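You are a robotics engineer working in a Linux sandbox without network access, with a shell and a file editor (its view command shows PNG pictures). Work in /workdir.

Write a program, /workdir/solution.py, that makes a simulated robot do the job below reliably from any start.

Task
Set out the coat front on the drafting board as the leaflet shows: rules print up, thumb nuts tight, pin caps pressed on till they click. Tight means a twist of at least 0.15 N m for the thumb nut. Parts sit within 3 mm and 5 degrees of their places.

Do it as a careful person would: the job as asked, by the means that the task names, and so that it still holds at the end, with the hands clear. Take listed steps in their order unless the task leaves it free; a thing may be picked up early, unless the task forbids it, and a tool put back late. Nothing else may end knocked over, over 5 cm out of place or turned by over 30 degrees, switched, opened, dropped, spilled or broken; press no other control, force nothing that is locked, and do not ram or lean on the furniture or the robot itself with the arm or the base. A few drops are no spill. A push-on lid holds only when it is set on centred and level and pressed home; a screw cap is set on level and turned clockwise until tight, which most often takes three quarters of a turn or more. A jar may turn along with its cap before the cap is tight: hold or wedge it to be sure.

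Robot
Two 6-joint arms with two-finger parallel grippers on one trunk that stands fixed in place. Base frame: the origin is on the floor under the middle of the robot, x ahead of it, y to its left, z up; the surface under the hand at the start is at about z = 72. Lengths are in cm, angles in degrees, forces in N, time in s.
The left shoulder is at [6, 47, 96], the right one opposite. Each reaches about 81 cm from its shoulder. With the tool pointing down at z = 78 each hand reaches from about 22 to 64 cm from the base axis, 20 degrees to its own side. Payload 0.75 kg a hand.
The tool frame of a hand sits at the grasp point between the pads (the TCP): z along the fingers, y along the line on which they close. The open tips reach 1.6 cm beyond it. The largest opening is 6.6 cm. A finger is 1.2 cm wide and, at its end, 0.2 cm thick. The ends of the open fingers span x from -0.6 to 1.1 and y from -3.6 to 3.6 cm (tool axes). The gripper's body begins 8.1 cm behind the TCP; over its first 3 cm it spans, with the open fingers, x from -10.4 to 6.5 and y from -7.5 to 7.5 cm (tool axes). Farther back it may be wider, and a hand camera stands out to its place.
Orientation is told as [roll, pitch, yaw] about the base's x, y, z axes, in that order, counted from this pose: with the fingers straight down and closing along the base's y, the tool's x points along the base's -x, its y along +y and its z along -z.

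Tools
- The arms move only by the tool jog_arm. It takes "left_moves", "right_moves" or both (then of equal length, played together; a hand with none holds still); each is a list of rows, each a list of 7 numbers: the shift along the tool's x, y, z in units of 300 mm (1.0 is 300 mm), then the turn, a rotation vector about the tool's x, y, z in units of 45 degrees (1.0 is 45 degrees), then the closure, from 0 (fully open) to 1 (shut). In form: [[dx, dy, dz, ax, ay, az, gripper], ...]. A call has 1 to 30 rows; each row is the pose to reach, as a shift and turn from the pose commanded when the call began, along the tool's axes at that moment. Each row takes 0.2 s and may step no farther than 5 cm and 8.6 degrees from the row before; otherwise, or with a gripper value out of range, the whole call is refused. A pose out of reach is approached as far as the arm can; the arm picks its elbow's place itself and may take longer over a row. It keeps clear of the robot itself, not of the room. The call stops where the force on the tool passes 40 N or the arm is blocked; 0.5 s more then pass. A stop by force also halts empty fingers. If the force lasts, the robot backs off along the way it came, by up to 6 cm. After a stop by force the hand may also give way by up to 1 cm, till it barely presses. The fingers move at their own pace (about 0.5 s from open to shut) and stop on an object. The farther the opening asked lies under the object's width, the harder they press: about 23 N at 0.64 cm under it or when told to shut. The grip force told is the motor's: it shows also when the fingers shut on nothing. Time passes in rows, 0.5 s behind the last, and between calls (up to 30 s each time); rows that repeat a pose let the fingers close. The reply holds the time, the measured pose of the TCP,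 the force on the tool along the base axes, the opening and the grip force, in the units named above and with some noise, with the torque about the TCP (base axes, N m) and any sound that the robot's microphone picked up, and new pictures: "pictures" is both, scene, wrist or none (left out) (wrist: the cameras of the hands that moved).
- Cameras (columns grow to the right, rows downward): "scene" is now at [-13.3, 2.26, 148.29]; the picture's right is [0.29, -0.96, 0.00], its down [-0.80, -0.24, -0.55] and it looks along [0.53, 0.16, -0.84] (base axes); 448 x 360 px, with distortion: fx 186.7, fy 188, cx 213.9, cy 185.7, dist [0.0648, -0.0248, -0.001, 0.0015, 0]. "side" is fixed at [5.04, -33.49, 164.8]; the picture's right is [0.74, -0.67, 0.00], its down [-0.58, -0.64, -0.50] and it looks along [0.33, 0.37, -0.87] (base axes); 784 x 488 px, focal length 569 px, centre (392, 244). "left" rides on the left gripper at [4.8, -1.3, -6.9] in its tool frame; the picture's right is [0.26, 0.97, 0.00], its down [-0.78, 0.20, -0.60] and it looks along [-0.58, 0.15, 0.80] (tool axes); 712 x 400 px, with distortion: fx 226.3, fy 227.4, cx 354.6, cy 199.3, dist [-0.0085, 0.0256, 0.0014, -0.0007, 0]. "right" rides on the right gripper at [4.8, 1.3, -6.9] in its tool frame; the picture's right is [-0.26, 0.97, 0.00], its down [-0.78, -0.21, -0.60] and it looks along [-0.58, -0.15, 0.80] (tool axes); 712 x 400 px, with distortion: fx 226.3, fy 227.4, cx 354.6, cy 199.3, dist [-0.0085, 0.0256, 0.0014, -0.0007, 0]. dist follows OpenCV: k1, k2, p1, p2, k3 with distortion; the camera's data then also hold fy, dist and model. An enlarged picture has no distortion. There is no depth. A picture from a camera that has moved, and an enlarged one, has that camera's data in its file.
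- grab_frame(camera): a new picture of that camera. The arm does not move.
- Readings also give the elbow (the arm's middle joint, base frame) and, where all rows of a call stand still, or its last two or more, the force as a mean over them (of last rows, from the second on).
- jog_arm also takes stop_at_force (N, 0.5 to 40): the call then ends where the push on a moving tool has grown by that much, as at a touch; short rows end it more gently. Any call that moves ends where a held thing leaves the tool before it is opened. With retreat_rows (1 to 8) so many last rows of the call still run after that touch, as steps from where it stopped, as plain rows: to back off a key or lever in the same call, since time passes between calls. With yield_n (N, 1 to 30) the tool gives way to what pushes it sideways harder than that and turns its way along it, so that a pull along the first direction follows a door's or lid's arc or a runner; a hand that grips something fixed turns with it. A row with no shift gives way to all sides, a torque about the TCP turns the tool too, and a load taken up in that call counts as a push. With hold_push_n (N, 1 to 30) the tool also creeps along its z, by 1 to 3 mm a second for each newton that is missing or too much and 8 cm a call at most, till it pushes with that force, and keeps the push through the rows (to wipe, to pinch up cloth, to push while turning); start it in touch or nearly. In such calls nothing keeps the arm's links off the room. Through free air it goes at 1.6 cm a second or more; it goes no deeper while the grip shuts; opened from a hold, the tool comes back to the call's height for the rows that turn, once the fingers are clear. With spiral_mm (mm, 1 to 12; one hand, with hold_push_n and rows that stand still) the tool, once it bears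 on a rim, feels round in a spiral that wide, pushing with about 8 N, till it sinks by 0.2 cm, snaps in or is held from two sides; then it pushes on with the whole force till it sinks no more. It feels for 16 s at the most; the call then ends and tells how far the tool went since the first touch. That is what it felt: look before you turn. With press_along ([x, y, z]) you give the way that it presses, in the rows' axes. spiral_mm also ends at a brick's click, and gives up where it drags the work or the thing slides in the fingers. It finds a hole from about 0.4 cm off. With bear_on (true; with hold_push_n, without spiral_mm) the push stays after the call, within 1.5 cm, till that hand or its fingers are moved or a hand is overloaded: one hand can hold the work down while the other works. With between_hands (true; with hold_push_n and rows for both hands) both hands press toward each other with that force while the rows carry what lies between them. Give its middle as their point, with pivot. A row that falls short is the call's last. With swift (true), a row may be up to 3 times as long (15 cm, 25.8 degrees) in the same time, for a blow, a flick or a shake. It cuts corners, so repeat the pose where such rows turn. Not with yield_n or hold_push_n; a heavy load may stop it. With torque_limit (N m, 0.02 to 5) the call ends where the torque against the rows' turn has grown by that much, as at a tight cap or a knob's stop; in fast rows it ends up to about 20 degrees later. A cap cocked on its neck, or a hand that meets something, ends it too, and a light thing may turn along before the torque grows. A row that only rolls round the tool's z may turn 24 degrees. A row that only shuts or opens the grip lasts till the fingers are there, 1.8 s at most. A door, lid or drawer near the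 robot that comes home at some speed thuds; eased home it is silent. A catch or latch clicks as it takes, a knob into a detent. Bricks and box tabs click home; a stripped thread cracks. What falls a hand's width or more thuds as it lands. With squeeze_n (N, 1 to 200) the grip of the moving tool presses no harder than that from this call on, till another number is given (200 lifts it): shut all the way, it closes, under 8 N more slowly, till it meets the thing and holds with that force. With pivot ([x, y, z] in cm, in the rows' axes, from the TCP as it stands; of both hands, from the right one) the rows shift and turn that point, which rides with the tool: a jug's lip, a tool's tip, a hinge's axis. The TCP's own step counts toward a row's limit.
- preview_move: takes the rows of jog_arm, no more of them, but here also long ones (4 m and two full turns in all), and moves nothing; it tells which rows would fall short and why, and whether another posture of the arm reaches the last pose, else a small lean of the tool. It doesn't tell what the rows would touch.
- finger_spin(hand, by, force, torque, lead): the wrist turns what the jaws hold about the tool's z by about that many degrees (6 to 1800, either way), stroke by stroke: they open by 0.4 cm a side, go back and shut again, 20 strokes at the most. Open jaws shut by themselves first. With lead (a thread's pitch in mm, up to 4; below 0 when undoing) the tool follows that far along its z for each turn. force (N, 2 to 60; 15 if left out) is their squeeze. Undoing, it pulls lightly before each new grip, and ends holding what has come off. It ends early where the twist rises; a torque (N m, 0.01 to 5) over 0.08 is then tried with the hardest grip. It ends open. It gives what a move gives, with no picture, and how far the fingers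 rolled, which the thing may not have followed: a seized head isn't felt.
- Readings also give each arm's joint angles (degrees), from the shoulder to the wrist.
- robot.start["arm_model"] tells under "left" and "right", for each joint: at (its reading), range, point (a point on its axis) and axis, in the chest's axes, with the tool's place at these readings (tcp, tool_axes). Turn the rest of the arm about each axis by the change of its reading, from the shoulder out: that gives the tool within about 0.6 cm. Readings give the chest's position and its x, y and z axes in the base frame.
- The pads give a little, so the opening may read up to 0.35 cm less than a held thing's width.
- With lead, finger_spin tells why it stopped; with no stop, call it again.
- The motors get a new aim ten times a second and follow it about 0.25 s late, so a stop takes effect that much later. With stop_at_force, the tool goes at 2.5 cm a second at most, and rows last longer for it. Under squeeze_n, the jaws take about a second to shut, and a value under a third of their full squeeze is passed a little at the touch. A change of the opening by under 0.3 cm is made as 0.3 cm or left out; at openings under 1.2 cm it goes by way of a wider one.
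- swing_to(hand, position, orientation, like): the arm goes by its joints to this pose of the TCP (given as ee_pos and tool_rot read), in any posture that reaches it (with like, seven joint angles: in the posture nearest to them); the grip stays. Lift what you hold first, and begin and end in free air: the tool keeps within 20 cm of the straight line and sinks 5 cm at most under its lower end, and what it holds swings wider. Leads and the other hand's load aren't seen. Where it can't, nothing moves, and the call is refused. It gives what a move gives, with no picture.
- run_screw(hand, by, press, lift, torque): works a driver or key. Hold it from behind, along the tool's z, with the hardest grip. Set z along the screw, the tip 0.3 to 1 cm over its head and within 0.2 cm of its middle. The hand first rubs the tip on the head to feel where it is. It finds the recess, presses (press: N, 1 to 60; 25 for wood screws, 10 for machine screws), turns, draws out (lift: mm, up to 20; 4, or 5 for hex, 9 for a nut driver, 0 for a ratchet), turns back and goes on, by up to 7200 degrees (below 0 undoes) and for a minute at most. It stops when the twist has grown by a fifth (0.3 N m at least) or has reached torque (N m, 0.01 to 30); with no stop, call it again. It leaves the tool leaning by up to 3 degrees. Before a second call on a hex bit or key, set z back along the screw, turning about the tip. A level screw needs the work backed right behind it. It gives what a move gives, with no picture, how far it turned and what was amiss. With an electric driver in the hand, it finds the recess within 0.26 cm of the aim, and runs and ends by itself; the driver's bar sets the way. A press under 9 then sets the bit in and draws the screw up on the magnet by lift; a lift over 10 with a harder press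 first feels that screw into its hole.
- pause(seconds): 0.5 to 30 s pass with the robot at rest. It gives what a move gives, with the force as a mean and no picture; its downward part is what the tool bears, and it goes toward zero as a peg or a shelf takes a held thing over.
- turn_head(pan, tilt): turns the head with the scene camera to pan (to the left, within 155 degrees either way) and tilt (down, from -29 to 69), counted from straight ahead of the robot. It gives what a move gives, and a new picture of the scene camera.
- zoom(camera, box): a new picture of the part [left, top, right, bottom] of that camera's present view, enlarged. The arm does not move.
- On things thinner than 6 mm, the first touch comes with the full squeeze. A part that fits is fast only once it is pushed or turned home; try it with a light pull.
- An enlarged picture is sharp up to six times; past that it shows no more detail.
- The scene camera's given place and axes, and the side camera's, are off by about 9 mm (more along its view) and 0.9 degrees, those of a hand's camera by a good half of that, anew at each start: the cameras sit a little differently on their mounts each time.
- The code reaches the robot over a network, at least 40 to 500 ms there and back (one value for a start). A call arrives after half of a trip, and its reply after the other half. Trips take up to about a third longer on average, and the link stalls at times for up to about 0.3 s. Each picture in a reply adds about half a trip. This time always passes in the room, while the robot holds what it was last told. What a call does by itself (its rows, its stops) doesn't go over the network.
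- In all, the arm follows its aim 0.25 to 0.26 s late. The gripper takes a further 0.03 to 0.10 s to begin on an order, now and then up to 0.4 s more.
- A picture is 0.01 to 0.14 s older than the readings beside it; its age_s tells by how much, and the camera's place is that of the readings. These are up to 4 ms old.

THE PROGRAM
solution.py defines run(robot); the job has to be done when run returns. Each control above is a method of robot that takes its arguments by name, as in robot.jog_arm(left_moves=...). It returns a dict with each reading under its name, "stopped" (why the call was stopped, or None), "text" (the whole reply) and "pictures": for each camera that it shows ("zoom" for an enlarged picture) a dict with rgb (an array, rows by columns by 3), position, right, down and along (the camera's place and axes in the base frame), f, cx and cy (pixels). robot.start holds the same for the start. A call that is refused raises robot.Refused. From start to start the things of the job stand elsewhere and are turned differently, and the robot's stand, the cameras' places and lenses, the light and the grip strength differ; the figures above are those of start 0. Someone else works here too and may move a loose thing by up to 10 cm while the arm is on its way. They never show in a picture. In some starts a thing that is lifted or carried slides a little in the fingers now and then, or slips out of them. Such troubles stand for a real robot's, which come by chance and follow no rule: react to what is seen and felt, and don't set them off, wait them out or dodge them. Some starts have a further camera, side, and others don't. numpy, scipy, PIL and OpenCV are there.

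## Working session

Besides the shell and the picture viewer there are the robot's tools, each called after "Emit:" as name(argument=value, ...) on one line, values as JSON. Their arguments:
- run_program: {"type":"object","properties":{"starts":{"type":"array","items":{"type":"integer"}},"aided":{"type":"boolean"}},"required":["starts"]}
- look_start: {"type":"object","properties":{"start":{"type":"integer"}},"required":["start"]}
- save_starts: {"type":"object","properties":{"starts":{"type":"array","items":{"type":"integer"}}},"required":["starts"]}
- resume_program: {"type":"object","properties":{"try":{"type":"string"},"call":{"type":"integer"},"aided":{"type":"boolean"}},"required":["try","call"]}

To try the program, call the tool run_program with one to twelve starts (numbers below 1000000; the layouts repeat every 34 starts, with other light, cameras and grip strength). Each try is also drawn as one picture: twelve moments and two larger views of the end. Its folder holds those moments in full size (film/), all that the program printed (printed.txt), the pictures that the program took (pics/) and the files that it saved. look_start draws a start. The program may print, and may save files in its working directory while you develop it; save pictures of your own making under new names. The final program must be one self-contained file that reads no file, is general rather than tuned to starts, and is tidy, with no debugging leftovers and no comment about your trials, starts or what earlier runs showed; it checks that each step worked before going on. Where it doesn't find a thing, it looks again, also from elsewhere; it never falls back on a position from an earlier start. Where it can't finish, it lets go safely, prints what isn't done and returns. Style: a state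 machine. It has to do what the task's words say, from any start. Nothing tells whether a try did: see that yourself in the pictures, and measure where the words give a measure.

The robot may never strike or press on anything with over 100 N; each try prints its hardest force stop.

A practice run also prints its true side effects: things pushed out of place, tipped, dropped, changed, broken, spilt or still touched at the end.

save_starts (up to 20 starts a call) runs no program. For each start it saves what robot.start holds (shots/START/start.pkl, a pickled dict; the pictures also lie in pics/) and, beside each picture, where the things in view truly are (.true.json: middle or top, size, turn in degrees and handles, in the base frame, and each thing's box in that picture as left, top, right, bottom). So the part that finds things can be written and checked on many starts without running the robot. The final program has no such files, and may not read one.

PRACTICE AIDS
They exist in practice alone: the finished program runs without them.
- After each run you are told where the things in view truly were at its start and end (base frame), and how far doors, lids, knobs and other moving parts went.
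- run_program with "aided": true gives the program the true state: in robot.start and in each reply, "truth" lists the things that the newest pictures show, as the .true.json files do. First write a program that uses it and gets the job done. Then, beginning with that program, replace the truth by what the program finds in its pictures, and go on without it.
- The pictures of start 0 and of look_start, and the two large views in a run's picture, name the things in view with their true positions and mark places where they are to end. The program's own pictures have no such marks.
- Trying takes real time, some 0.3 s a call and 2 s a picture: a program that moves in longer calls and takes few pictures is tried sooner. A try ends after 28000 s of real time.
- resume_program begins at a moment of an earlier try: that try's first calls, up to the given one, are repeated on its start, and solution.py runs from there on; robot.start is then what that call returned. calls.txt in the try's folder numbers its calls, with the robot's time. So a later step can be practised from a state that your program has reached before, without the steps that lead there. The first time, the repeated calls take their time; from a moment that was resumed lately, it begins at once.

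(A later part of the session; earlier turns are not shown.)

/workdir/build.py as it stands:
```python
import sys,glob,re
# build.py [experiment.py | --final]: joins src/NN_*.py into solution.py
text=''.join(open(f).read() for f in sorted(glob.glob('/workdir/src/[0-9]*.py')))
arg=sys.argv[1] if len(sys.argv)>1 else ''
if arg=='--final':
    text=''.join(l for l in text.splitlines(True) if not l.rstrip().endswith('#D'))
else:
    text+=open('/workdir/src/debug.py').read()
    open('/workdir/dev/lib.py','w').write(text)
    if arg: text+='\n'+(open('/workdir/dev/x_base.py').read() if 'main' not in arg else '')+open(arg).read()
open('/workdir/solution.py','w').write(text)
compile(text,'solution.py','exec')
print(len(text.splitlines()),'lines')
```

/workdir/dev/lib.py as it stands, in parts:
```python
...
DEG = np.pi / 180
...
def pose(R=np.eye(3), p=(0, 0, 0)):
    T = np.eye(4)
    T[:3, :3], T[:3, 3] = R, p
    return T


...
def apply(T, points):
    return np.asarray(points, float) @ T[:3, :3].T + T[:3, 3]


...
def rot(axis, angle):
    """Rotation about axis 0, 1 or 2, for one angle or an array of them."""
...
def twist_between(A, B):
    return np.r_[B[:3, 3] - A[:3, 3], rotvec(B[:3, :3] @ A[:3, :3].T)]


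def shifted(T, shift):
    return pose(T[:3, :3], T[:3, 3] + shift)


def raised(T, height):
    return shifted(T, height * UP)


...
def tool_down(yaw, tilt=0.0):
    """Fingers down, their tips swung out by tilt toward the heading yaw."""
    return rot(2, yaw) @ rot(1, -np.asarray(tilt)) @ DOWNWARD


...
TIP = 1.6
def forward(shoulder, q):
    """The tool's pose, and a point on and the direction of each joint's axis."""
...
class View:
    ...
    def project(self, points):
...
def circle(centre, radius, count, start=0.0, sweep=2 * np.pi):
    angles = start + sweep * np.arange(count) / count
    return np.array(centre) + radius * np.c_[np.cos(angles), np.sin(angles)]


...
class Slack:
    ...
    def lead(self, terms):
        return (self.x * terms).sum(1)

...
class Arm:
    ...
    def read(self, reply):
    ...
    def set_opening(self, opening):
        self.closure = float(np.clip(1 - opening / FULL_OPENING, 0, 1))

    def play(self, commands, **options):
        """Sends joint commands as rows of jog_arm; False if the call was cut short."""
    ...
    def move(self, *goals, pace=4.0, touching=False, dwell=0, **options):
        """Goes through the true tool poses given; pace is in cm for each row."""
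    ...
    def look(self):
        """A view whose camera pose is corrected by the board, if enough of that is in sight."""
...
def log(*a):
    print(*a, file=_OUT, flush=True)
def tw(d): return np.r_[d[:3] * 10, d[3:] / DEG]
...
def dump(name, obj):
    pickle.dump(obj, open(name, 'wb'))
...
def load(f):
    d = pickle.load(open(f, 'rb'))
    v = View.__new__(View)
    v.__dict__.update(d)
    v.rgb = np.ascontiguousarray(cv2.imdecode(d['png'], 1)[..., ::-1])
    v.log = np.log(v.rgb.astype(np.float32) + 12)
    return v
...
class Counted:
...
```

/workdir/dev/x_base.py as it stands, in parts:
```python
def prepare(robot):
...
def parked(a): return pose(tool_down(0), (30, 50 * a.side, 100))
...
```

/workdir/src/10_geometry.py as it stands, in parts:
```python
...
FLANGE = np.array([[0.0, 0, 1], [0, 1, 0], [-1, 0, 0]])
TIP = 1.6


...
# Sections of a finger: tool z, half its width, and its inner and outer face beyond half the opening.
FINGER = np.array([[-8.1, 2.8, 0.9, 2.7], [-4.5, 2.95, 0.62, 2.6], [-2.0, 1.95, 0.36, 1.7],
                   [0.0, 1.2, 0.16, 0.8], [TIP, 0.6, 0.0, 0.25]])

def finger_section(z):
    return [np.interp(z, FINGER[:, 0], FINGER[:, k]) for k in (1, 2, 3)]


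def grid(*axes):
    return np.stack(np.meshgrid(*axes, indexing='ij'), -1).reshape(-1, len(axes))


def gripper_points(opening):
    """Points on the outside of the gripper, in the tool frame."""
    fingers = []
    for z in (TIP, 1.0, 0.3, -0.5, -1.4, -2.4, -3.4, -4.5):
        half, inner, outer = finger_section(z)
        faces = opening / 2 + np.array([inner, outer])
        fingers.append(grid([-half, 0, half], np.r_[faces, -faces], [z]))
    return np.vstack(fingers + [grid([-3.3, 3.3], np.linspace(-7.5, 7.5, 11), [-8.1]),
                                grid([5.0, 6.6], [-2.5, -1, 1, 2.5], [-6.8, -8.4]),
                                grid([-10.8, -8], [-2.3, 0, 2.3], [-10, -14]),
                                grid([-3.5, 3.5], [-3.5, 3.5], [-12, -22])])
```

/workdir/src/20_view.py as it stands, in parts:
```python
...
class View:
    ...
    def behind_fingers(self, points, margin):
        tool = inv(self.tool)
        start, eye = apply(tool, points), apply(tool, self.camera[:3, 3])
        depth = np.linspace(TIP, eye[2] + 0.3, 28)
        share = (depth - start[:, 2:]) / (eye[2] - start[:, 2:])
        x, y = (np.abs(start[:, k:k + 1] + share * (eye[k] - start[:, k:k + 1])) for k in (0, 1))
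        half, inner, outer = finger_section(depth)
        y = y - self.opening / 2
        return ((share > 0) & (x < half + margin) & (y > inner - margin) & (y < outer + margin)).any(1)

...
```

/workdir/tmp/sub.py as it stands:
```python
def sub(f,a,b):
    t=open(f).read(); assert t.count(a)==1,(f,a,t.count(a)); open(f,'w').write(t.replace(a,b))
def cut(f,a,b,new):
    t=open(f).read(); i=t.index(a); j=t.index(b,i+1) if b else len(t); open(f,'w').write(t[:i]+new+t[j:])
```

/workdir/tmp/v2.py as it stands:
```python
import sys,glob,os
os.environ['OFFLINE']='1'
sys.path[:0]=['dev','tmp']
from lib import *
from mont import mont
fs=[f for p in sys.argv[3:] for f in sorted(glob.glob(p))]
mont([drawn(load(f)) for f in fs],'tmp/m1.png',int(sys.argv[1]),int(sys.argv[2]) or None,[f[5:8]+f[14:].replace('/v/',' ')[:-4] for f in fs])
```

View /workdir/tmp/m1.png

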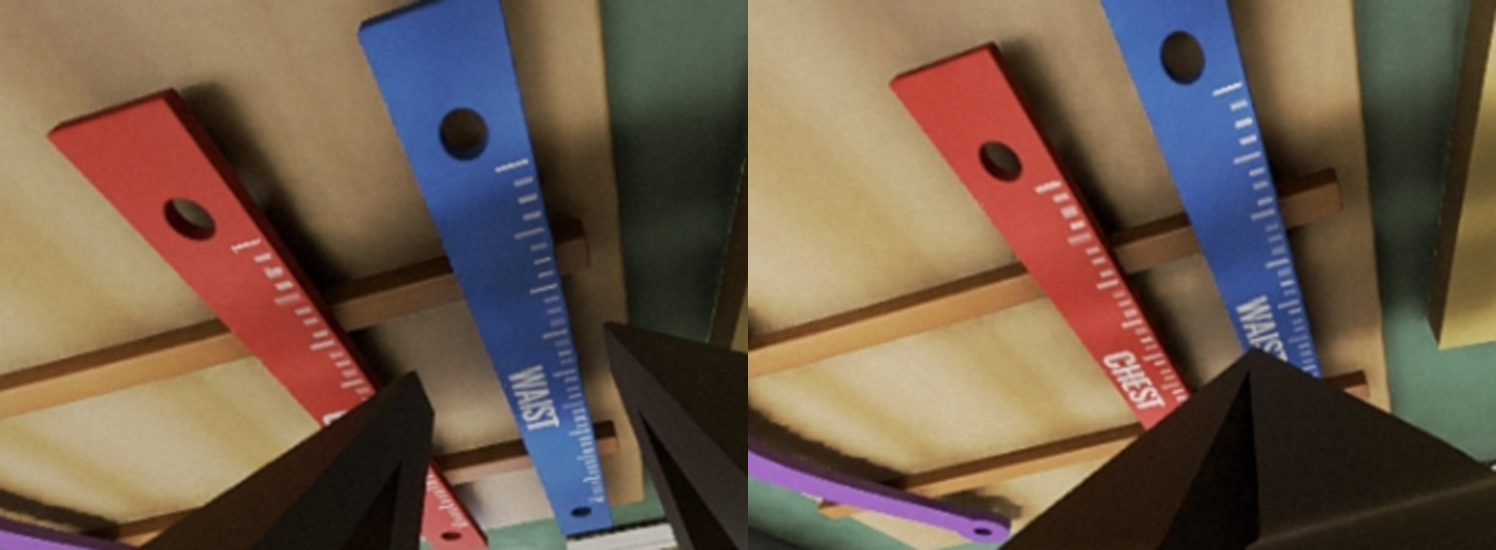

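```bash
cd /workdir; cat > dev/x7.py <<'E'
def run(robot):
    robot = Counted(robot)
    S = prepare(robot); a = S['R']; a.read(robot.pause(seconds=.5))
    D = {}
    rnd = np.random.default_rng(1)
    def E(G):
        e = twist_between(a.tool, G); e[:3] += np.cross(e[3:], G[:3, 2] * 1.5); c = rot(2, -a.q[0]); return tw(np.r_[c @ e[:3], c @ e[3:]])
    def ease(G, rows, kappa, gain, st):
        e = twist_between(a.tool, G); T, p, ax = forward(a.shoulder, a.q); tip = T[:3, 3] + T[:3, 2] * 1.5
        e[:3] += np.cross(e[3:], T[:3, 2] * 1.5); e[2] = min(e[2], 0); e[:2] *= gain
        J = np.vstack([np.cross(ax, tip - p).T, ax[:, 2]]); dq = np.zeros(6)
        dq[[1, 3, 4, 5]] = np.linalg.solve(J[:, [1, 3, 4, 5]], e[[0, 1, 2, 5]])
        sense = np.clip(dq / (.15 * DEG), -1, 1) * kappa; sense[1] = np.clip(dq[1] / (.1 * DEG), .5, 1)
        terms = a.slack.terms(a.shoulder, a.q + dq, sense)
        c = a.q + dq + a.slack.lead(terms) + st
        a.play([a.command + (c - a.command) * (k + 1) / rows for k in range(rows)])
        return (c - st - a.slack.lead(terms) - a.q) * np.array([0, .3 * (sense[1] == 1), 0, .3, .3, .3])
    for n in range(14):
        az, r = rnd.uniform(40, 75) * DEG, rnd.uniform(40, 66)
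        G = pose(tool_down(az + rnd.uniform(-.3, .3), max(0, r - 56) * 3 * DEG), a.shoulder + [r * np.cos(az), r * np.sin(az), -15])
        G[0, 3] = np.clip(G[0, 3], 30, 50)
        for scheme in ('A', (1, 1, 1), (5, 1, 1), (5, .5, .7), (12, 1, .7)):
            a.move(raised(shifted(G, rnd.normal(size=3) * [3, 3, 0]), 4), raised(G, 3), raised(G, .2))
            rec = [E(G)]; st = np.zeros(6)
            for z in (0, 0, 0, 0, -.25, -.5, -.75):
                if scheme == 'A': a.move(raised(G, z), pace=1.0)
                else: st += ease(raised(G, z), *scheme, st)
                rec.append(E(raised(G, z)))
            D.setdefault(scheme, []).append(rec)
    dump('d.pkl', D)
    a.move(raised(a.tool, 4))
    for arm, yaw in ((S['R'], 50), (S['L'], -50)):
        a = arm; a.read(robot.pause(seconds=.5)); a.set_opening(0)
        for tilt, y in ((0, -9), (20, -9), (-20, -11)) if yaw > 0 else ((0, 6), (20, 0), (-20, 8)):
            R = tool_down(yaw * DEG, tilt * DEG); spot = apply(a.board.T, [y, 2, 0]); G = pose(R, spot - TIP * R[:, 2])
            a.move(raised(G, 6), raised(G, 1.2))
            for z in (-.5, -1.3, -2.1):
                a.move(raised(G, z), pace=.5, touching=True, dwell=2, pictures='wrist'); before = a.tool; v = a.look()
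                tips = apply(a.tool, [[-.6, 0, TIP], [0, 0, TIP], [.6, 0, TIP]])
                log(a.name, tilt, z, 'tips z', tips[:, 2] - 74, 'xy', tips[1, :2] - spot[:2], 'look', v.board_fit.agreeing, tw(twist_between(before, a.tool))[:3], 'F', a.force, 'lead', (a.command - a.q - a.slack.lead(a.slack.terms(a.shoulder, a.q, np.zeros(6)))) / DEG, 'Jz', np.cross(forward(a.shoulder, a.q)[2], tips[1] - forward(a.shoulder, a.q)[1])[[1, 2, 4], 2])
            a.move(raised(G, 6))
        a.move(parked(a)); log(a.slack.x.T / DEG, tw(a.calibration.x[6:12]))
E
python3 build.py dev/x7.py; cat > tmp/s3.py <<'E'
import glob,pickle,numpy as np
np.set_printoptions(precision=2,suppress=True,linewidth=200)
D=pickle.load(open(sorted(glob.glob('runs/*/d.pkl'))[-1],'rb'))
for k,r in D.items():
    r=np.array(r); print(k)
    for n,i in (('rad',0),('tan',1),('yaw',5),('z',2)): print(' ',n,np.sqrt((r[...,i]**2).mean(0)), 'mean', r[:,2:5,i].mean().round(2), r[:,5:,i].mean().round(2))
    print('  lat q50/90/max', np.quantile(np.hypot(r[:,5:,0],r[:,5:,1]),[.5,.9,1]), 'tilt',np.sqrt((r[...,3:5]**2).sum(-1).mean(0))[-1])
E
```

```text
1175 lines
```

Emit:
resume_program(try="015_start0", call=45)

```text
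start 0: the program ran to its end; ended at 1175 s after 596 calls; force stops 2, the hardest at 44 N; side effects: none; picture: runs/025_start0/film.png
truly, at the start (base frame, cm): drafting board middle [42.4, 11.6, 74.2], turned 85.0 degrees; long drafting rule middle [44.5, 51.7, 73.8], turned -2.0 degrees; long drafting rule middle [44.2, 46.5, 73.8], turned -2.0 degrees; top line rule middle [43.8, 36.1, 73.8], turned -2.0 degrees; chest line rule middle [51.0, -16.0, 73.8], turned 0.0 degrees; waist line rule middle [51.0, -11.0, 73.8], turned 0.0 degrees; pocket line rule middle [51.0, -21.0, 73.8], turned 0.0 degrees; lapel rule middle [44.0, 41.3, 73.8], turned -2.0 degrees; armhole template middle [51.6, -28.1, 73.8], turned 0.0 degrees; button peg middle [30.1, -31.7, 74.3], turned 168.0 degrees; button peg middle [27.5, -17.6, 73.5], turned 36.0 degrees; thumb nut middle [39.5, -11.5, 73.5], turned 90.0 degrees; thumb nut middle [39.5, -17.5, 73.5], turned 90.0 degrees; thumb nut middle [39.5, -23.5, 73.5], turned 90.0 degrees; thumb nut middle [40.9, -28.7, 73.5], turned -175.0 degrees; pin cap middle [34.8, -10.9, 73.6], turned 90.0 degrees
truly, at the end (base frame, cm): drafting board middle [42.4, 11.6, 74.2], turned 85.0 degrees; long drafting rule middle [44.5, 51.7, 73.8], turned -2.0 degrees; long drafting rule middle [44.2, 46.5, 73.8], turned -2.0 degrees; top line rule middle [43.8, 36.1, 73.8], turned -2.0 degrees; chest line rule middle [51.0, -16.0, 73.8], turned 0.0 degrees; waist line rule middle [51.0, -11.0, 73.8], turned 0.0 degrees; pocket line rule middle [51.0, -21.0, 73.8], turned 0.0 degrees; lapel rule middle [44.0, 41.3, 73.8], turned -2.0 degrees; armhole template middle [51.6, -28.1, 73.8], turned 0.0 degrees;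 button peg middle [30.1, -31.7, 74.3], turned 168.0 degrees; button peg middle [27.5, -17.6, 73.5], turned 36.0 degrees; thumb nut middle [39.5, -11.5, 73.5], turned 90.0 degrees; thumb nut middle [39.5, -17.5, 73.5], turned 90.0 degrees; thumb nut middle [39.5, -23.5, 73.5], turned 90.0 degrees; thumb nut middle [40.9, -28.7, 73.5], turned -175.0 degrees; pin cap middle [34.8, -10.9, 73.6], turned 90.0 degrees
```

```bash
cd /workdir; python3 tmp/s3.py; cat runs/025_start0/out.txt
```

```text
A
  rad [1.07 0.84 0.64 0.57 0.7  0.99 0.69 0.95] mean -0.09 0.14
  tan [1.38 0.88 0.5  0.43 0.54 0.76 0.49 0.33] mean -0.11 -0.05
  yaw [0.19 0.19 0.17 0.19 0.15 0.14 0.18 0.18] mean -0.03 0.02
  z [1.85 1.42 1.03 0.78 0.86 1.1  0.91 0.85] mean 0.28 -0.17
  lat q50/90/max [0.68 1.75 2.15] tilt 0.2353090193418515
(1, 1, 1)
  rad [1.28 0.85 0.81 0.73 0.72 1.14 1.09 1.27] mean -0.17 -0.08
  tan [1.43 0.55 0.36 0.26 0.33 0.43 0.18 0.29] mean -0.06 0.02
  yaw [0.16 0.15 0.09 0.1  0.07 0.09 0.08 0.1 ] mean 0.03 -0.01
  z [2.81 1.38 1.41 1.4  1.45 1.5  1.18 1.59] mean 1.07 -0.33
  lat q50/90/max [0.99 1.8  2.89] tilt 0.7397480196808336
(5, 1, 1)
  rad [0.93 0.82 0.9  0.75 0.85 1.13 0.73 0.85] mean -0.14 -0.35
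  tan [1.31 0.62 0.48 0.41 0.33 0.42 0.48 0.34] mean -0.04 0.02
  yaw [0.11 0.15 0.13 0.1  0.08 0.09 0.1  0.07] mean 0.02 -0.01
  z [2.62 1.58 2.13 2.12 2.11 1.42 0.97 1.09] mean 1.5 0.0
  lat q50/90/max [0.8  1.71 2.19] tilt 0.5802928067807194
(5, 0.5, 0.7)
  rad [0.96 0.96 0.76 0.75 0.86 1.42 1.47 1.09] mean -0.2 -0.46
  tan [1.32 0.86 0.69 0.58 0.46 0.46 0.42 0.4 ] mean -0.13 0.04
  yaw [0.17 0.17 0.11 0.09 0.09 0.15 0.09 0.11] mean 0.01 -0.01
  z [2.61 1.73 1.44 1.34 1.63 1.37 0.94 0.95] mean 0.84 -0.1
  lat q50/90/max [0.92 2.24 3.15] tilt 0.6084679969888429
(12, 1, 0.7)
  rad [0.9  1.07 0.54 0.55 0.51 0.82 0.93 1.14] mean -0.05 -0.01
  tan [0.94 0.54 0.34 0.32 0.23 0.23 0.27 0.37] mean 0.14 0.01
  yaw [0.19 0.18 0.11 0.07 0.11 0.11 0.08 0.1 ] mean -0.02 0.02
  z [2.23 2.21 2.31 2.36 2.39 1.21 0.86 1.39] mean 2.1 0.33
  lat q50/90/max [0.77 1.59 2.62] tilt 0.6781603289846845
restore (np.float64(0.0), '/workdir/runs/015_start0/ck/index.txt', 45)
right 0 -0.5 tips z [0.12 0.11 0.11] xy [ 0.22 -0.04] look 94 [-0.52 -0.32  0.56] F [ 8.4 12.9  6.2] lead [ 0.54  2.25 -2.35 -0.16  1.18  0.24] Jz [-60.19 -29.91  -0.3 ]
right 0 -1.3 tips z [0.14 0.12 0.11] xy [0.27 0.02] look 95 [0.22 0.22 0.03] F [ 7.1  9.4 11.5] lead [ 0.47  4.88 -6.02 -0.09  3.04 -0.1 ] Jz [-60.26 -30.09  -0.6 ]
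right 0 -2.1 tips z [0.16 0.15 0.13] xy [0.36 0.13] look 97 [ 0.15 -0.06 -0.06] F [-10.  -16.9  11.4] lead [ 0.  0. -0. -0. -0.  0.] Jz [-60.4  -30.21  -0.7 ]
right 20 -0.5 tips z [0.96 0.73 0.51] xy [0.62 1.45] look 115 [-0.06  0.21  0.11] F [1.7 2.6 3.1] lead [-0.55  0.35  3.4   0.1  -0.46 -0.17] Jz [-61.59 -34.09  -7.84]
right 20 -1.3 tips z [0.7  0.47 0.23] xy [0.84 1.79] look 96 [-0.11 -0.12  0.14] F [2.7 5.5 6. ] lead [-0.5   0.43  4.28 -0.15 -0.82  0.37] Jz [-62.   -34.31  -8.06]
right 20 -2.1 tips z [0.72 0.47 0.22] xy [1.37 2.33] look 81 [ 0.09 -0.14 -0.19] F [6.  9.5 8.8] lead [-0.45  0.91  4.6   0.06  0.21 -0.15] Jz [-62.75 -34.94  -8.64]
right -20 -0.5 tips z [0.67 0.95 1.22] xy [-5.04 -6.77] look 23 [0. 0. 0.] F [1.3 2.4 0.4] lead [ 0. -0.  0. -0.  0.  0.] Jz [-49.95 -19.68   9.63]
right -20 -1.3 tips z [-0.67 -0.39 -0.12] xy [-5.29 -7.18] look 21 [0. 0. 0.] F [2.1 3.6 1.7] lead [ 0. -0.  0. -0. -0.  0.] Jz [-49.48 -19.21   9.73]
right -20 -2.1 tips z [-1.32 -1.04 -0.77] xy [-5.37 -7.37] look 19 [0. 0. 0.] F [-0.9  0.6  2.1] lead [ 0. -0. -0. -0. -0.  0.] Jz [-49.27 -19.     9.76]
[[-0.5   1.06  0.71  0.   -0.7  -1.16]
 [ 0.   -1.24 -1.05 -0.66 -0.54  0.  ]
 [ 0.3   0.76  0.42  0.09  0.05  0.35]] [-0.44 -3.04  3.92 -0.69 -0.01 -0.13]
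left 0 -0.5 tips z [-0. -0. -0.] xy [-0.02 -0.06] look 77 [-0.25  0.45  0.64] F [-12.2  12.3  13.1] lead [ 0.01  1.01 -0.18  0.1  -0.84 -0.11] Jz [-46.83 -23.35  -1.02]
left 0 -1.3 tips z [0.01 0.01 0.01] xy [-0.01 -0.07] look 80 [-0.24 -0.11  0.2 ] F [-8.8  6.6 27.1] lead [ 0.27  2.13  0.65  0.03 -1.9   0.45] Jz [-46.84 -23.35  -1.01]
left 0 -2.1 tips z [-0.02 -0.02 -0.02] xy [0.17 0.01] look 83 [ 0.45 -0.11 -0.58] F [1.2 0.  0.2] lead [ 0.  0. -0.  0. -0.  0.] Jz [-46.93 -23.49  -1.17]
left 20 -0.5 tips z [0.54 0.33 0.12] xy [-0.01 -0.32] look 90 [-0.47 -0.06  0.3 ] F [-2.9  3.1 15.6] lead [ 0.43  1.63  0.49 -0.19 -0.3   0.34] Jz [-50.66 -28.47  -8.5 ]
left 20 -1.3 tips z [0.55 0.32 0.1 ] xy [ 0.52 -0.86] look 85 [-0.2   0.01 -0.13] F [-11.8  10.9  23.5] lead [ 0.31  2.23  0.07  1.03 -0.17 -0.89] Jz [-51.42 -28.99  -8.88]
left 20 -2.1 tips z [0.58 0.35 0.12] xy [ 0.68 -0.98] look 88 [0.28 0.03 0.19] F [-12.3  10.7  32.6] lead [ 0.48  3.32  0.77  0.79 -0.46 -0.88] Jz [-51.61 -29.16  -9.1 ]
left -20 -0.5 tips z [-0.12  0.08  0.29] xy [-0.05  0.01] look 90 [0.03 0.08 0.28] F [-13.2   9.4  12.5] lead [ 0.3   1.34 -0.6   0.1  -0.7  -0.66] Jz [-45.65 -18.91   6.16]
left -20 -1.3 tips z [-0.12  0.09  0.29] xy [-0.05  0.01] look 89 [-0.14 -0.07  0.12] F [-14.9  11.6  23.2] lead [ 0.31  2.24 -0.6   0.14 -1.67 -0.77] Jz [-45.65 -18.88   6.2 ]
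left -20 -2.1 tips z [-0.12  0.09  0.3 ] xy [ 0.05 -0.01] look 90 [ 0.41  0.1  -0.27] F [ 0.1 -0.7  0.9] lead [ 0. -0. -0.  0.  0.  0.] Jz [-45.74 -18.9    6.28]
[[-0.2   0.36 -0.14 -0.03  0.14 -0.21]
 [ 0.   -1.72 -0.5  -0.64 -0.48  0.  ]
 [ 0.2   0.71  0.46  0.13  0.09  0.35]] [-5.8  -2.84  6.68  0.47 -0.07  0.18]
```

```bash
cd /workdir; cat > tmp/f2.py <<'E'
import os,sys
os.environ['OFFLINE']='1'; sys.path[:0]=['dev','tmp']
from lib import *
ims=[]
for f in sys.argv[1:]:
    v=load(f); z=5
    c=v.project(apply(v.tool,[0,0,.6])).astype(int); x0,y0=c[0]-75,c[1]-45
    im=cv2.resize(np.clip((v.rgb[y0:y0+100,x0:x0+150,::-1]/255.)**.55*255,0,255).astype(np.uint8),None,fx=z,fy=z,interpolation=cv2.INTER_CUBIC)
    for s in (-1,1):
        for x in (-.6,0,.6,1.1):
            for zz in (1.6,):
                u=(v.project(apply(v.tool,[x,s*v.opening/2,zz]))-[x0,y0]+.5)*z
                cv2.circle(im,tuple(u.astype(int).tolist()),3,(0,0,255) if x else (0,255,0),-1)
    ims.append(im)
cv2.imwrite('tmp/m1.png',np.vstack([np.hstack(ims[:2]),np.hstack(ims[2:])]))
E
python3 tmp/f2.py runs/023_start0/v/0001* runs/023_start0/v/0013* runs/023_start0/v/0012* runs/023_start0/v/0029*
```

```text
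Traceback (most recent call last):
  File "/workdir/tmp/f2.py", line 8, in <module>
    im=cv2.resize(np.clip((v.rgb[y0:y0+100,x0:x0+150,::-1]/255.)**.55*255,0,255).astype(np.uint8),None,fx=z,fy=z,interpolation=cv2.INTER_CUBIC)
cv2.error: OpenCV(4.12.0) /io/opencv/modules/imgproc/src/resize.cpp:4208: error: (-215:Assertion failed) !ssize.empty() in function 'resize'
```

View /workdir/tmp/m1.png

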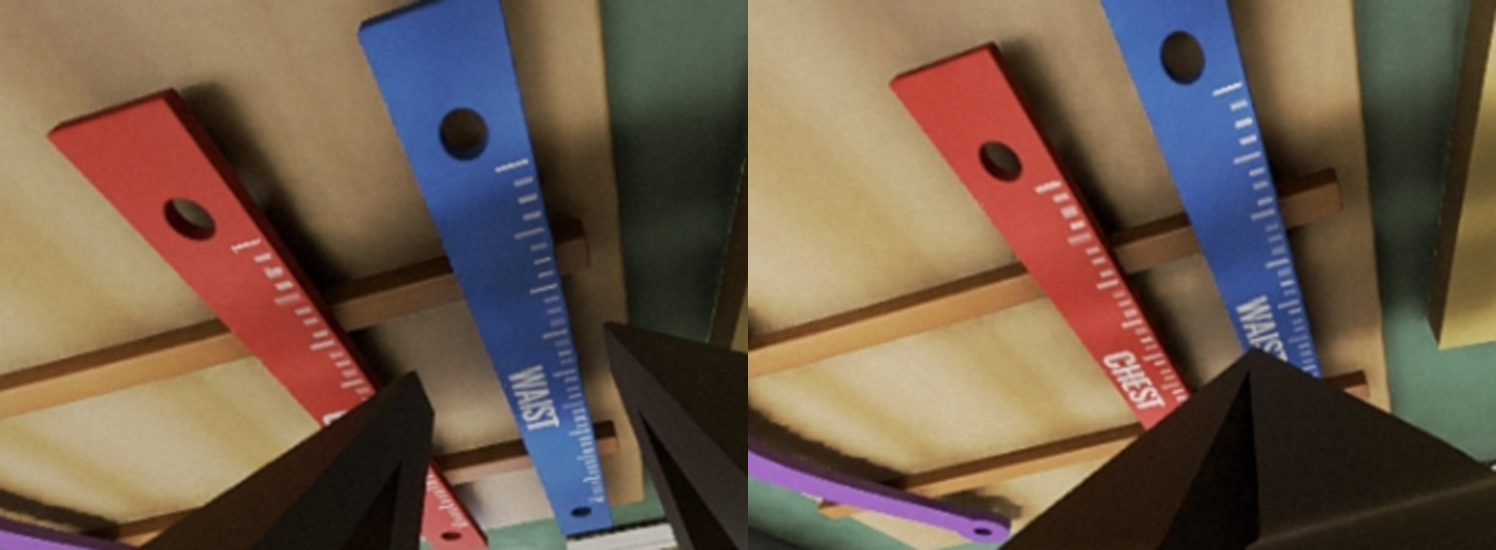

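```bash
cd /workdir; python3 tmp/f2.py runs/023_start0/v/0001* runs/023_start0/v/0013* runs/023_start0/v/0012* runs/023_start0/v/0018*
```

```text
(no output)
```

View /workdir/tmp/m1.png

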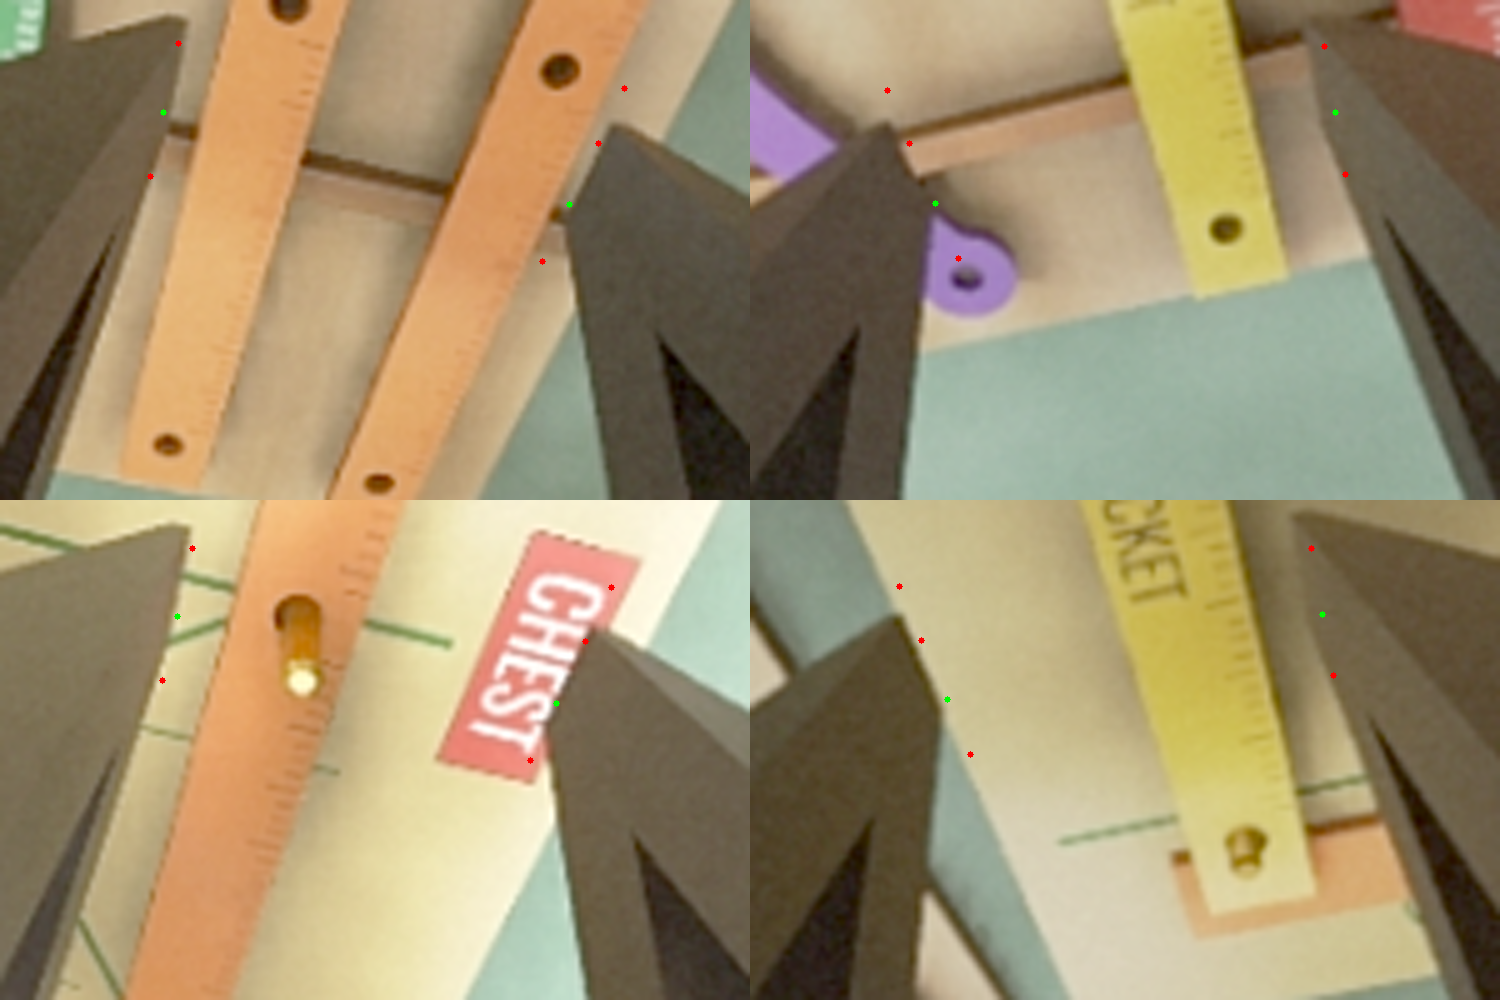

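```bash
cd /workdir; python3 - <<'E'
import sys; sys.path[:0]=['tmp']
from sub import *
f='src/10_geometry.py'
sub(f,"TIP = 1.6\n","TIP, PAD = 1.6, 0.33  # the middle of the fingertips, along the tool's z and x\n")
sub(f,"""FINGER = np.array([[-8.1, 2.8, 0.9, 2.7], [-4.5, 2.95, 0.62, 2.6], [-2.0, 1.95, 0.36, 1.7],
                   [0.0, 1.2, 0.16, 0.8], [TIP, 0.6, 0.0, 0.25]])""","""FINGER = np.array([[-8.1, 2.7, 0.9, 2.7], [-4.5, 2.8, 0.62, 2.6], [-2.0, 1.85, 0.36, 1.7],
                   [0.0, 1.1, 0.16, 0.8], [TIP, 0.58, 0.0, 0.25]])""")
sub(f,"fingers.append(grid([-half, 0, half], np.r_[faces, -faces], [z]))","fingers.append(grid(PAD + half * np.linspace(-1, 1, 3 if z > 0 else 4), np.r_[faces, -faces], [z]))")
sub('src/20_view.py',"""        x, y = (np.abs(start[:, k:k + 1] + share * (eye[k] - start[:, k:k + 1])) for k in (0, 1))
        half, inner, outer = finger_section(depth)
        y = y - self.opening / 2
""","""        x, y = (start[:, k:k + 1] + share * (eye[k] - start[:, k:k + 1]) for k in (0, 1))
        x, y = np.abs(x - PAD), np.abs(y) - self.opening / 2
        half, inner, outer = finger_section(depth)
""")
import pickle
s=pickle.load(open('shots/0/start.pkl','rb'))
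print([(j['range']) for j in s['arm_model']['right']['joints']] if 'joints' in s['arm_model']['right'] else s['arm_model']['right'])
E
python3 build.py; cat dev/x_survey.py tmp/d1.py; grep -h -o 'stopped in row.*' runs/023_start0/text.txt runs/025_start0/text.txt | sort | uniq | cut -c1-420 | head; grep -h -i -m2 'reach' runs/025_start0/text.txt | cut -c1-400; python3 tmp/v2.py 3 520 'runs/013_start21/v/*survey*'
```

```text
{'at': [29.5, 5.57, 0.0, 95.36, -0.02, 80.26, 29.22], 'range': [[-175.0, 175.0], [-104.0, 70.0], [0.0, 0.0], [2.0, 178.0], [-175.0, 175.0], [-105.0, 126.0], [-175.0, 175.0]], 'point': [[6.0, -47.0, -4.81], [6.0, -47.0, 0.0], [6.0, -47.0, 0.0], [13.69, -42.65, 29.28], [30.78, -32.98, 25.49], [39.33, -28.14, 23.59], [39.14, -28.25, 13.12]], 'axis': [[0.0, 0.0, 1.0], [-0.4924, 0.8704, 0.0], [0.0, 0.0, 0.0], [-0.4924, 0.8704, 0.0], [0.8546, 0.4835, -0.1895], [-0.4925, 0.8703, -0.0003], [-0.0179, -0.0105, -0.9998]], 'slides': [False, False, False, False, False, False, False], 'tcp': [38.98, -28.35, 3.62], 'tool_axes': [[-0.9998, -0.004, 0.0172], [-0.0042, 0.9999, -0.0104], [-0.0171, -0.0105, -0.9998]]}
1003 lines
def true_things(robot, board):
    st = robot.start['truth'] + robot.grab_frame(camera='scene')['truth']
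    seen = {}
    for t in st: seen[(t['name'], tuple(np.round(t['centre'])))] = t
    b = [t for t in seen.values() if t['name'] == 'drafting board'][0]
    E = board.T @ inv(flat(*b['centre'][:2], BOARD_Z, b['yaw'] * DEG))
    return [(t['name'], E @ flat(*t['centre'], t['yaw'] * DEG), t['tilt']) for t in seen.values()]

def run(robot):
    board = Board()
    arms = {n: Arm(robot, n, board) for n in ('left', 'right')}
    L, R = arms['left'], arms['right']
    park = {a.name: pose(tool_down(0), (30, 50 * a.side, 100)) for a in arms.values()}
    for a in arms.values(): a.swing(park[a.name])
    assert find_board(robot, board)
    things = true_things(robot, board)
    at = {n: T[:3, 3] for n, T, _ in things}
    for a in (R, L):
        a.read(robot.pause(seconds=.5))
        calibrate(a)
        bx = board.T[0, 3]
        if a is R:
            cx, cy = at['chest line rule'][:2]
            spots = [(cx - 19, cy - 2, 92, 0, 0), (cx - 4, cy - 3, 92, 0, 0), (cx - 11, cy - 4, 80, 0, 0), (cx - 2, cy + 3, 81, 0, 15), (cx - 1, cy - 9, 83, 0, 0)]
            spots += [(T[0, 3] + 2, T[1, 3], 80, yaw, 0) for n, T, _ in things if n == 'button peg' for yaw in (10, 100)]
        else:
            cx, cy = at['lapel rule'][:2]
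            spots = [(cx - 3, cy + 2, 94, 0, 0), (cx, cy + 8, 81, 0, 0), (cx, cy - 3, 81, 0, 0), (bx - 3, 20, 82, -30, 0)]
        for x, y, z, yaw, tilt in spots:
            G = pose(tool_down(yaw * DEG, tilt * DEG), (max(x, 29), y, z))
            a.move(G, pictures='wrist')
            v = a.look()
            n = keep(v, 'survey_' + a.name, things=things, board=board.T)
            log(n, 'fit', v.board_fit.seen, v.board_fit.agreeing, tw(twist_between(board.T, v.board_fit.T)), a.reply['time'])
        a.move(raised(a.tool, 8), park[a.name])
    dump('moves.pkl', _MOVES); dump('cal.pkl', (board.T, things, {n: a.calibration.__dict__ for n, a in arms.items()}))
import sys,glob,os
os.environ['OFFLINE']='1'
sys.path[:0]=['dev','tmp']
from lib import *
from mont import mont
SH={'long drafting rule':LONG,'top line rule':TOP_RULE,'chest line rule':CHEST_RULE,'waist line rule':WAIST_RULE,'pocket line rule':POCKET_RULE,'lapel rule':LAPEL,'armhole template':ARMHOLE,'thumb nut':NUT,'pin cap':CAP,'button peg':PEG}
def prior(): return np.diag(np.r_[2,2,.3,1*DEG,1*DEG,10*DEG]**-2.)
ims=[];labs=[]
for s in sys.argv[2:]:
  fs=sorted(glob.glob(f'runs/013_start{s}/v/*survey*'))
  for i in eval(sys.argv[1]):
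    v=load(fs[i]); marks=[]
    right='right' in fs[i]
    c=np.array([v.camera[0,3]+10,v.camera[1,3],0])
    for n,sh in SH.items():
        if (sh in (LONG,TOP_RULE,LAPEL))==right: continue
        t=time.time()
        gs=sh.guesses(v,c+UP*(73.6 if isinstance(sh,Plate) else 72.8),22)
        t=time.time()-t
        for g in gs:
            v.marks=[]
            f=fit_edges(v,sh,g,prior(),(10,5,3,2))
            tr=[T for m,T,_ in v.things if m==n]
            d=min((twist_between(T,f.T@flat(0,0,sh.height/2)) for T in tr),key=lambda d:np.linalg.norm(d[:3])) if tr else np.zeros(6)
            if f.share>.35: print(s,i,n,f.seen,'%.2f'%f.share,tw(d),'%.2fs'%t)
            if f.share>.5: marks+=v.marks
    v.marks=marks; ims.append(drawn(v,1)); labs.append(f'{s} {i}')
mont(ims,'tmp/m1.png',2,None,labs)
stopped in row 4 (right hand): the held thing left the tool; the commanded pose is now the measured one
stopped in row 7 (left hand): the force on the tool passed its limit at 40 N (the readings are from after the stop); the commanded pose is now the measured one
stopped in row 7 (left hand): the force on the tool passed its limit at 44 N (the readings are from after the stop); the commanded pose is now the measured one
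right hand out of reach, approached as far as the arm can: row 4 (row 4: joint 2 at its end (1 is at the shoulder); short by 0.6 cm and 1.0 degrees)
right hand out of reach, approached as far as the arm can: row 13 (row 13: joint 2 at its end (1 is at the shoulder); short by 0.5 cm and 1.0 degrees)
```

View /workdir/tmp/m1.png

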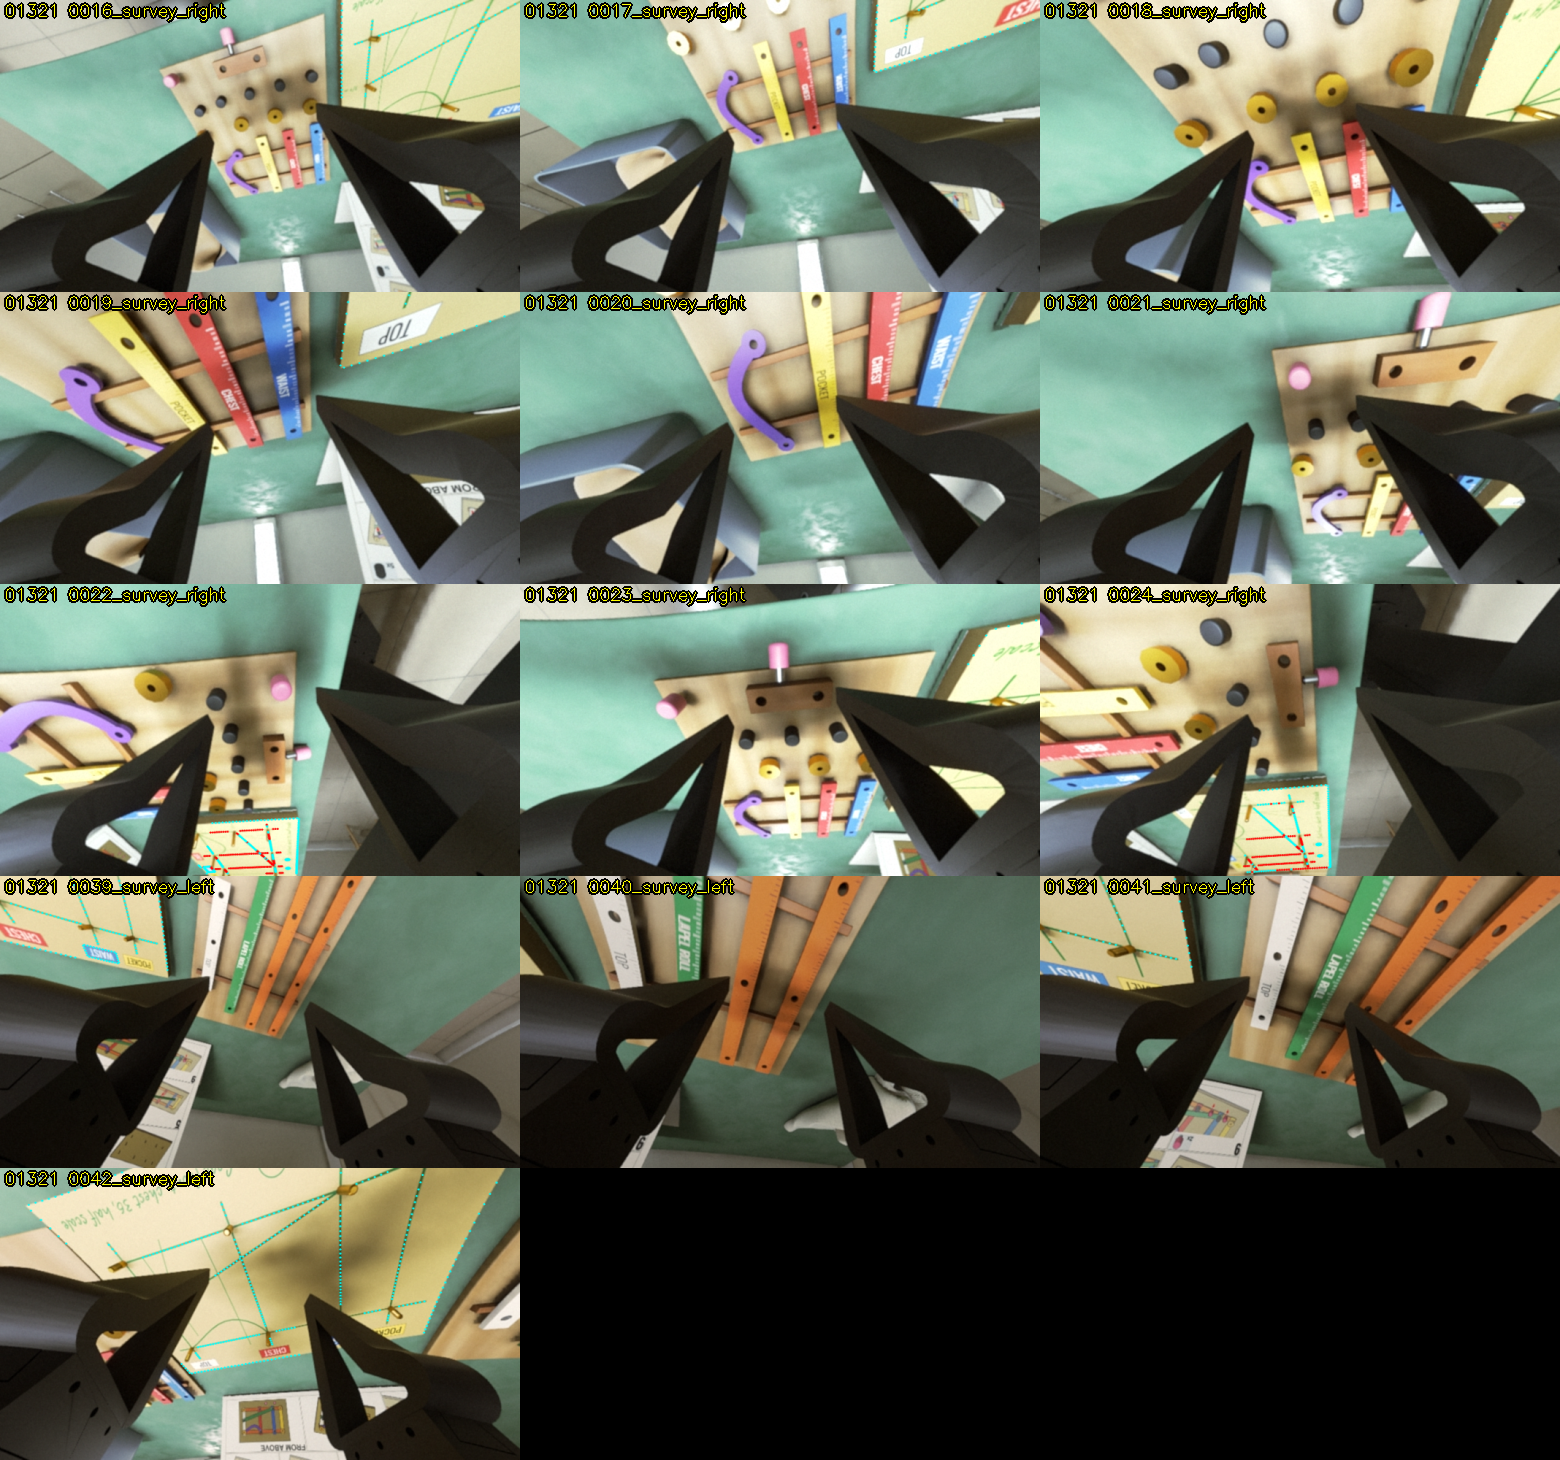

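```bash
cd /workdir; ls runs | head -12; ls runs/00[1-4]*/pics | head -50 | tr '\n' ' '
```

```text
002_start1
004_start0
005_start0
006_start11
007_start0
007_start7
008_start7
009_start7
010_start1
011_start15
012_start0
012_start7
runs/002_start1/pics: 000_left.json 000_left.png 000_right.json 000_right.png 000_scene.json 000_scene.png 000_side.json 000_side.png  runs/004_start0/pics: 000_left.json 000_left.png 000_right.json 000_right.png 000_scene.json 000_scene.png 000_side.json 000_side.png 001_zoom.json 001_zoom.png 002_zoom.json 002_zoom.png 003_zoom.json 003_zoom.png 004_zoom.json 004_zoom.png 005_zoom.json 005_zoom.png 006_zoom.json 006_zoom.png 007_zoom.json 007_zoom.png 008_zoom.json 008_zoom.png 009_zoom.json 009_zoom.png 010_zoom.json 010_zoom.png 011_zoom.json 011_zoom.png 
```

```bash
cd /workdir; python3 - <<'E'
import cv2,glob,numpy as np
ims=[cv2.resize(cv2.imread(f),(260,200)) for f in sorted(glob.glob('runs/004_start0/pics/*zoom.png'))]
ims+=[ims[0]*0]
cv2.imwrite('tmp/m1.png',np.vstack([np.hstack(ims[i:i+4]) for i in (0,4,8)]))
E
```

```text
(no output)
```

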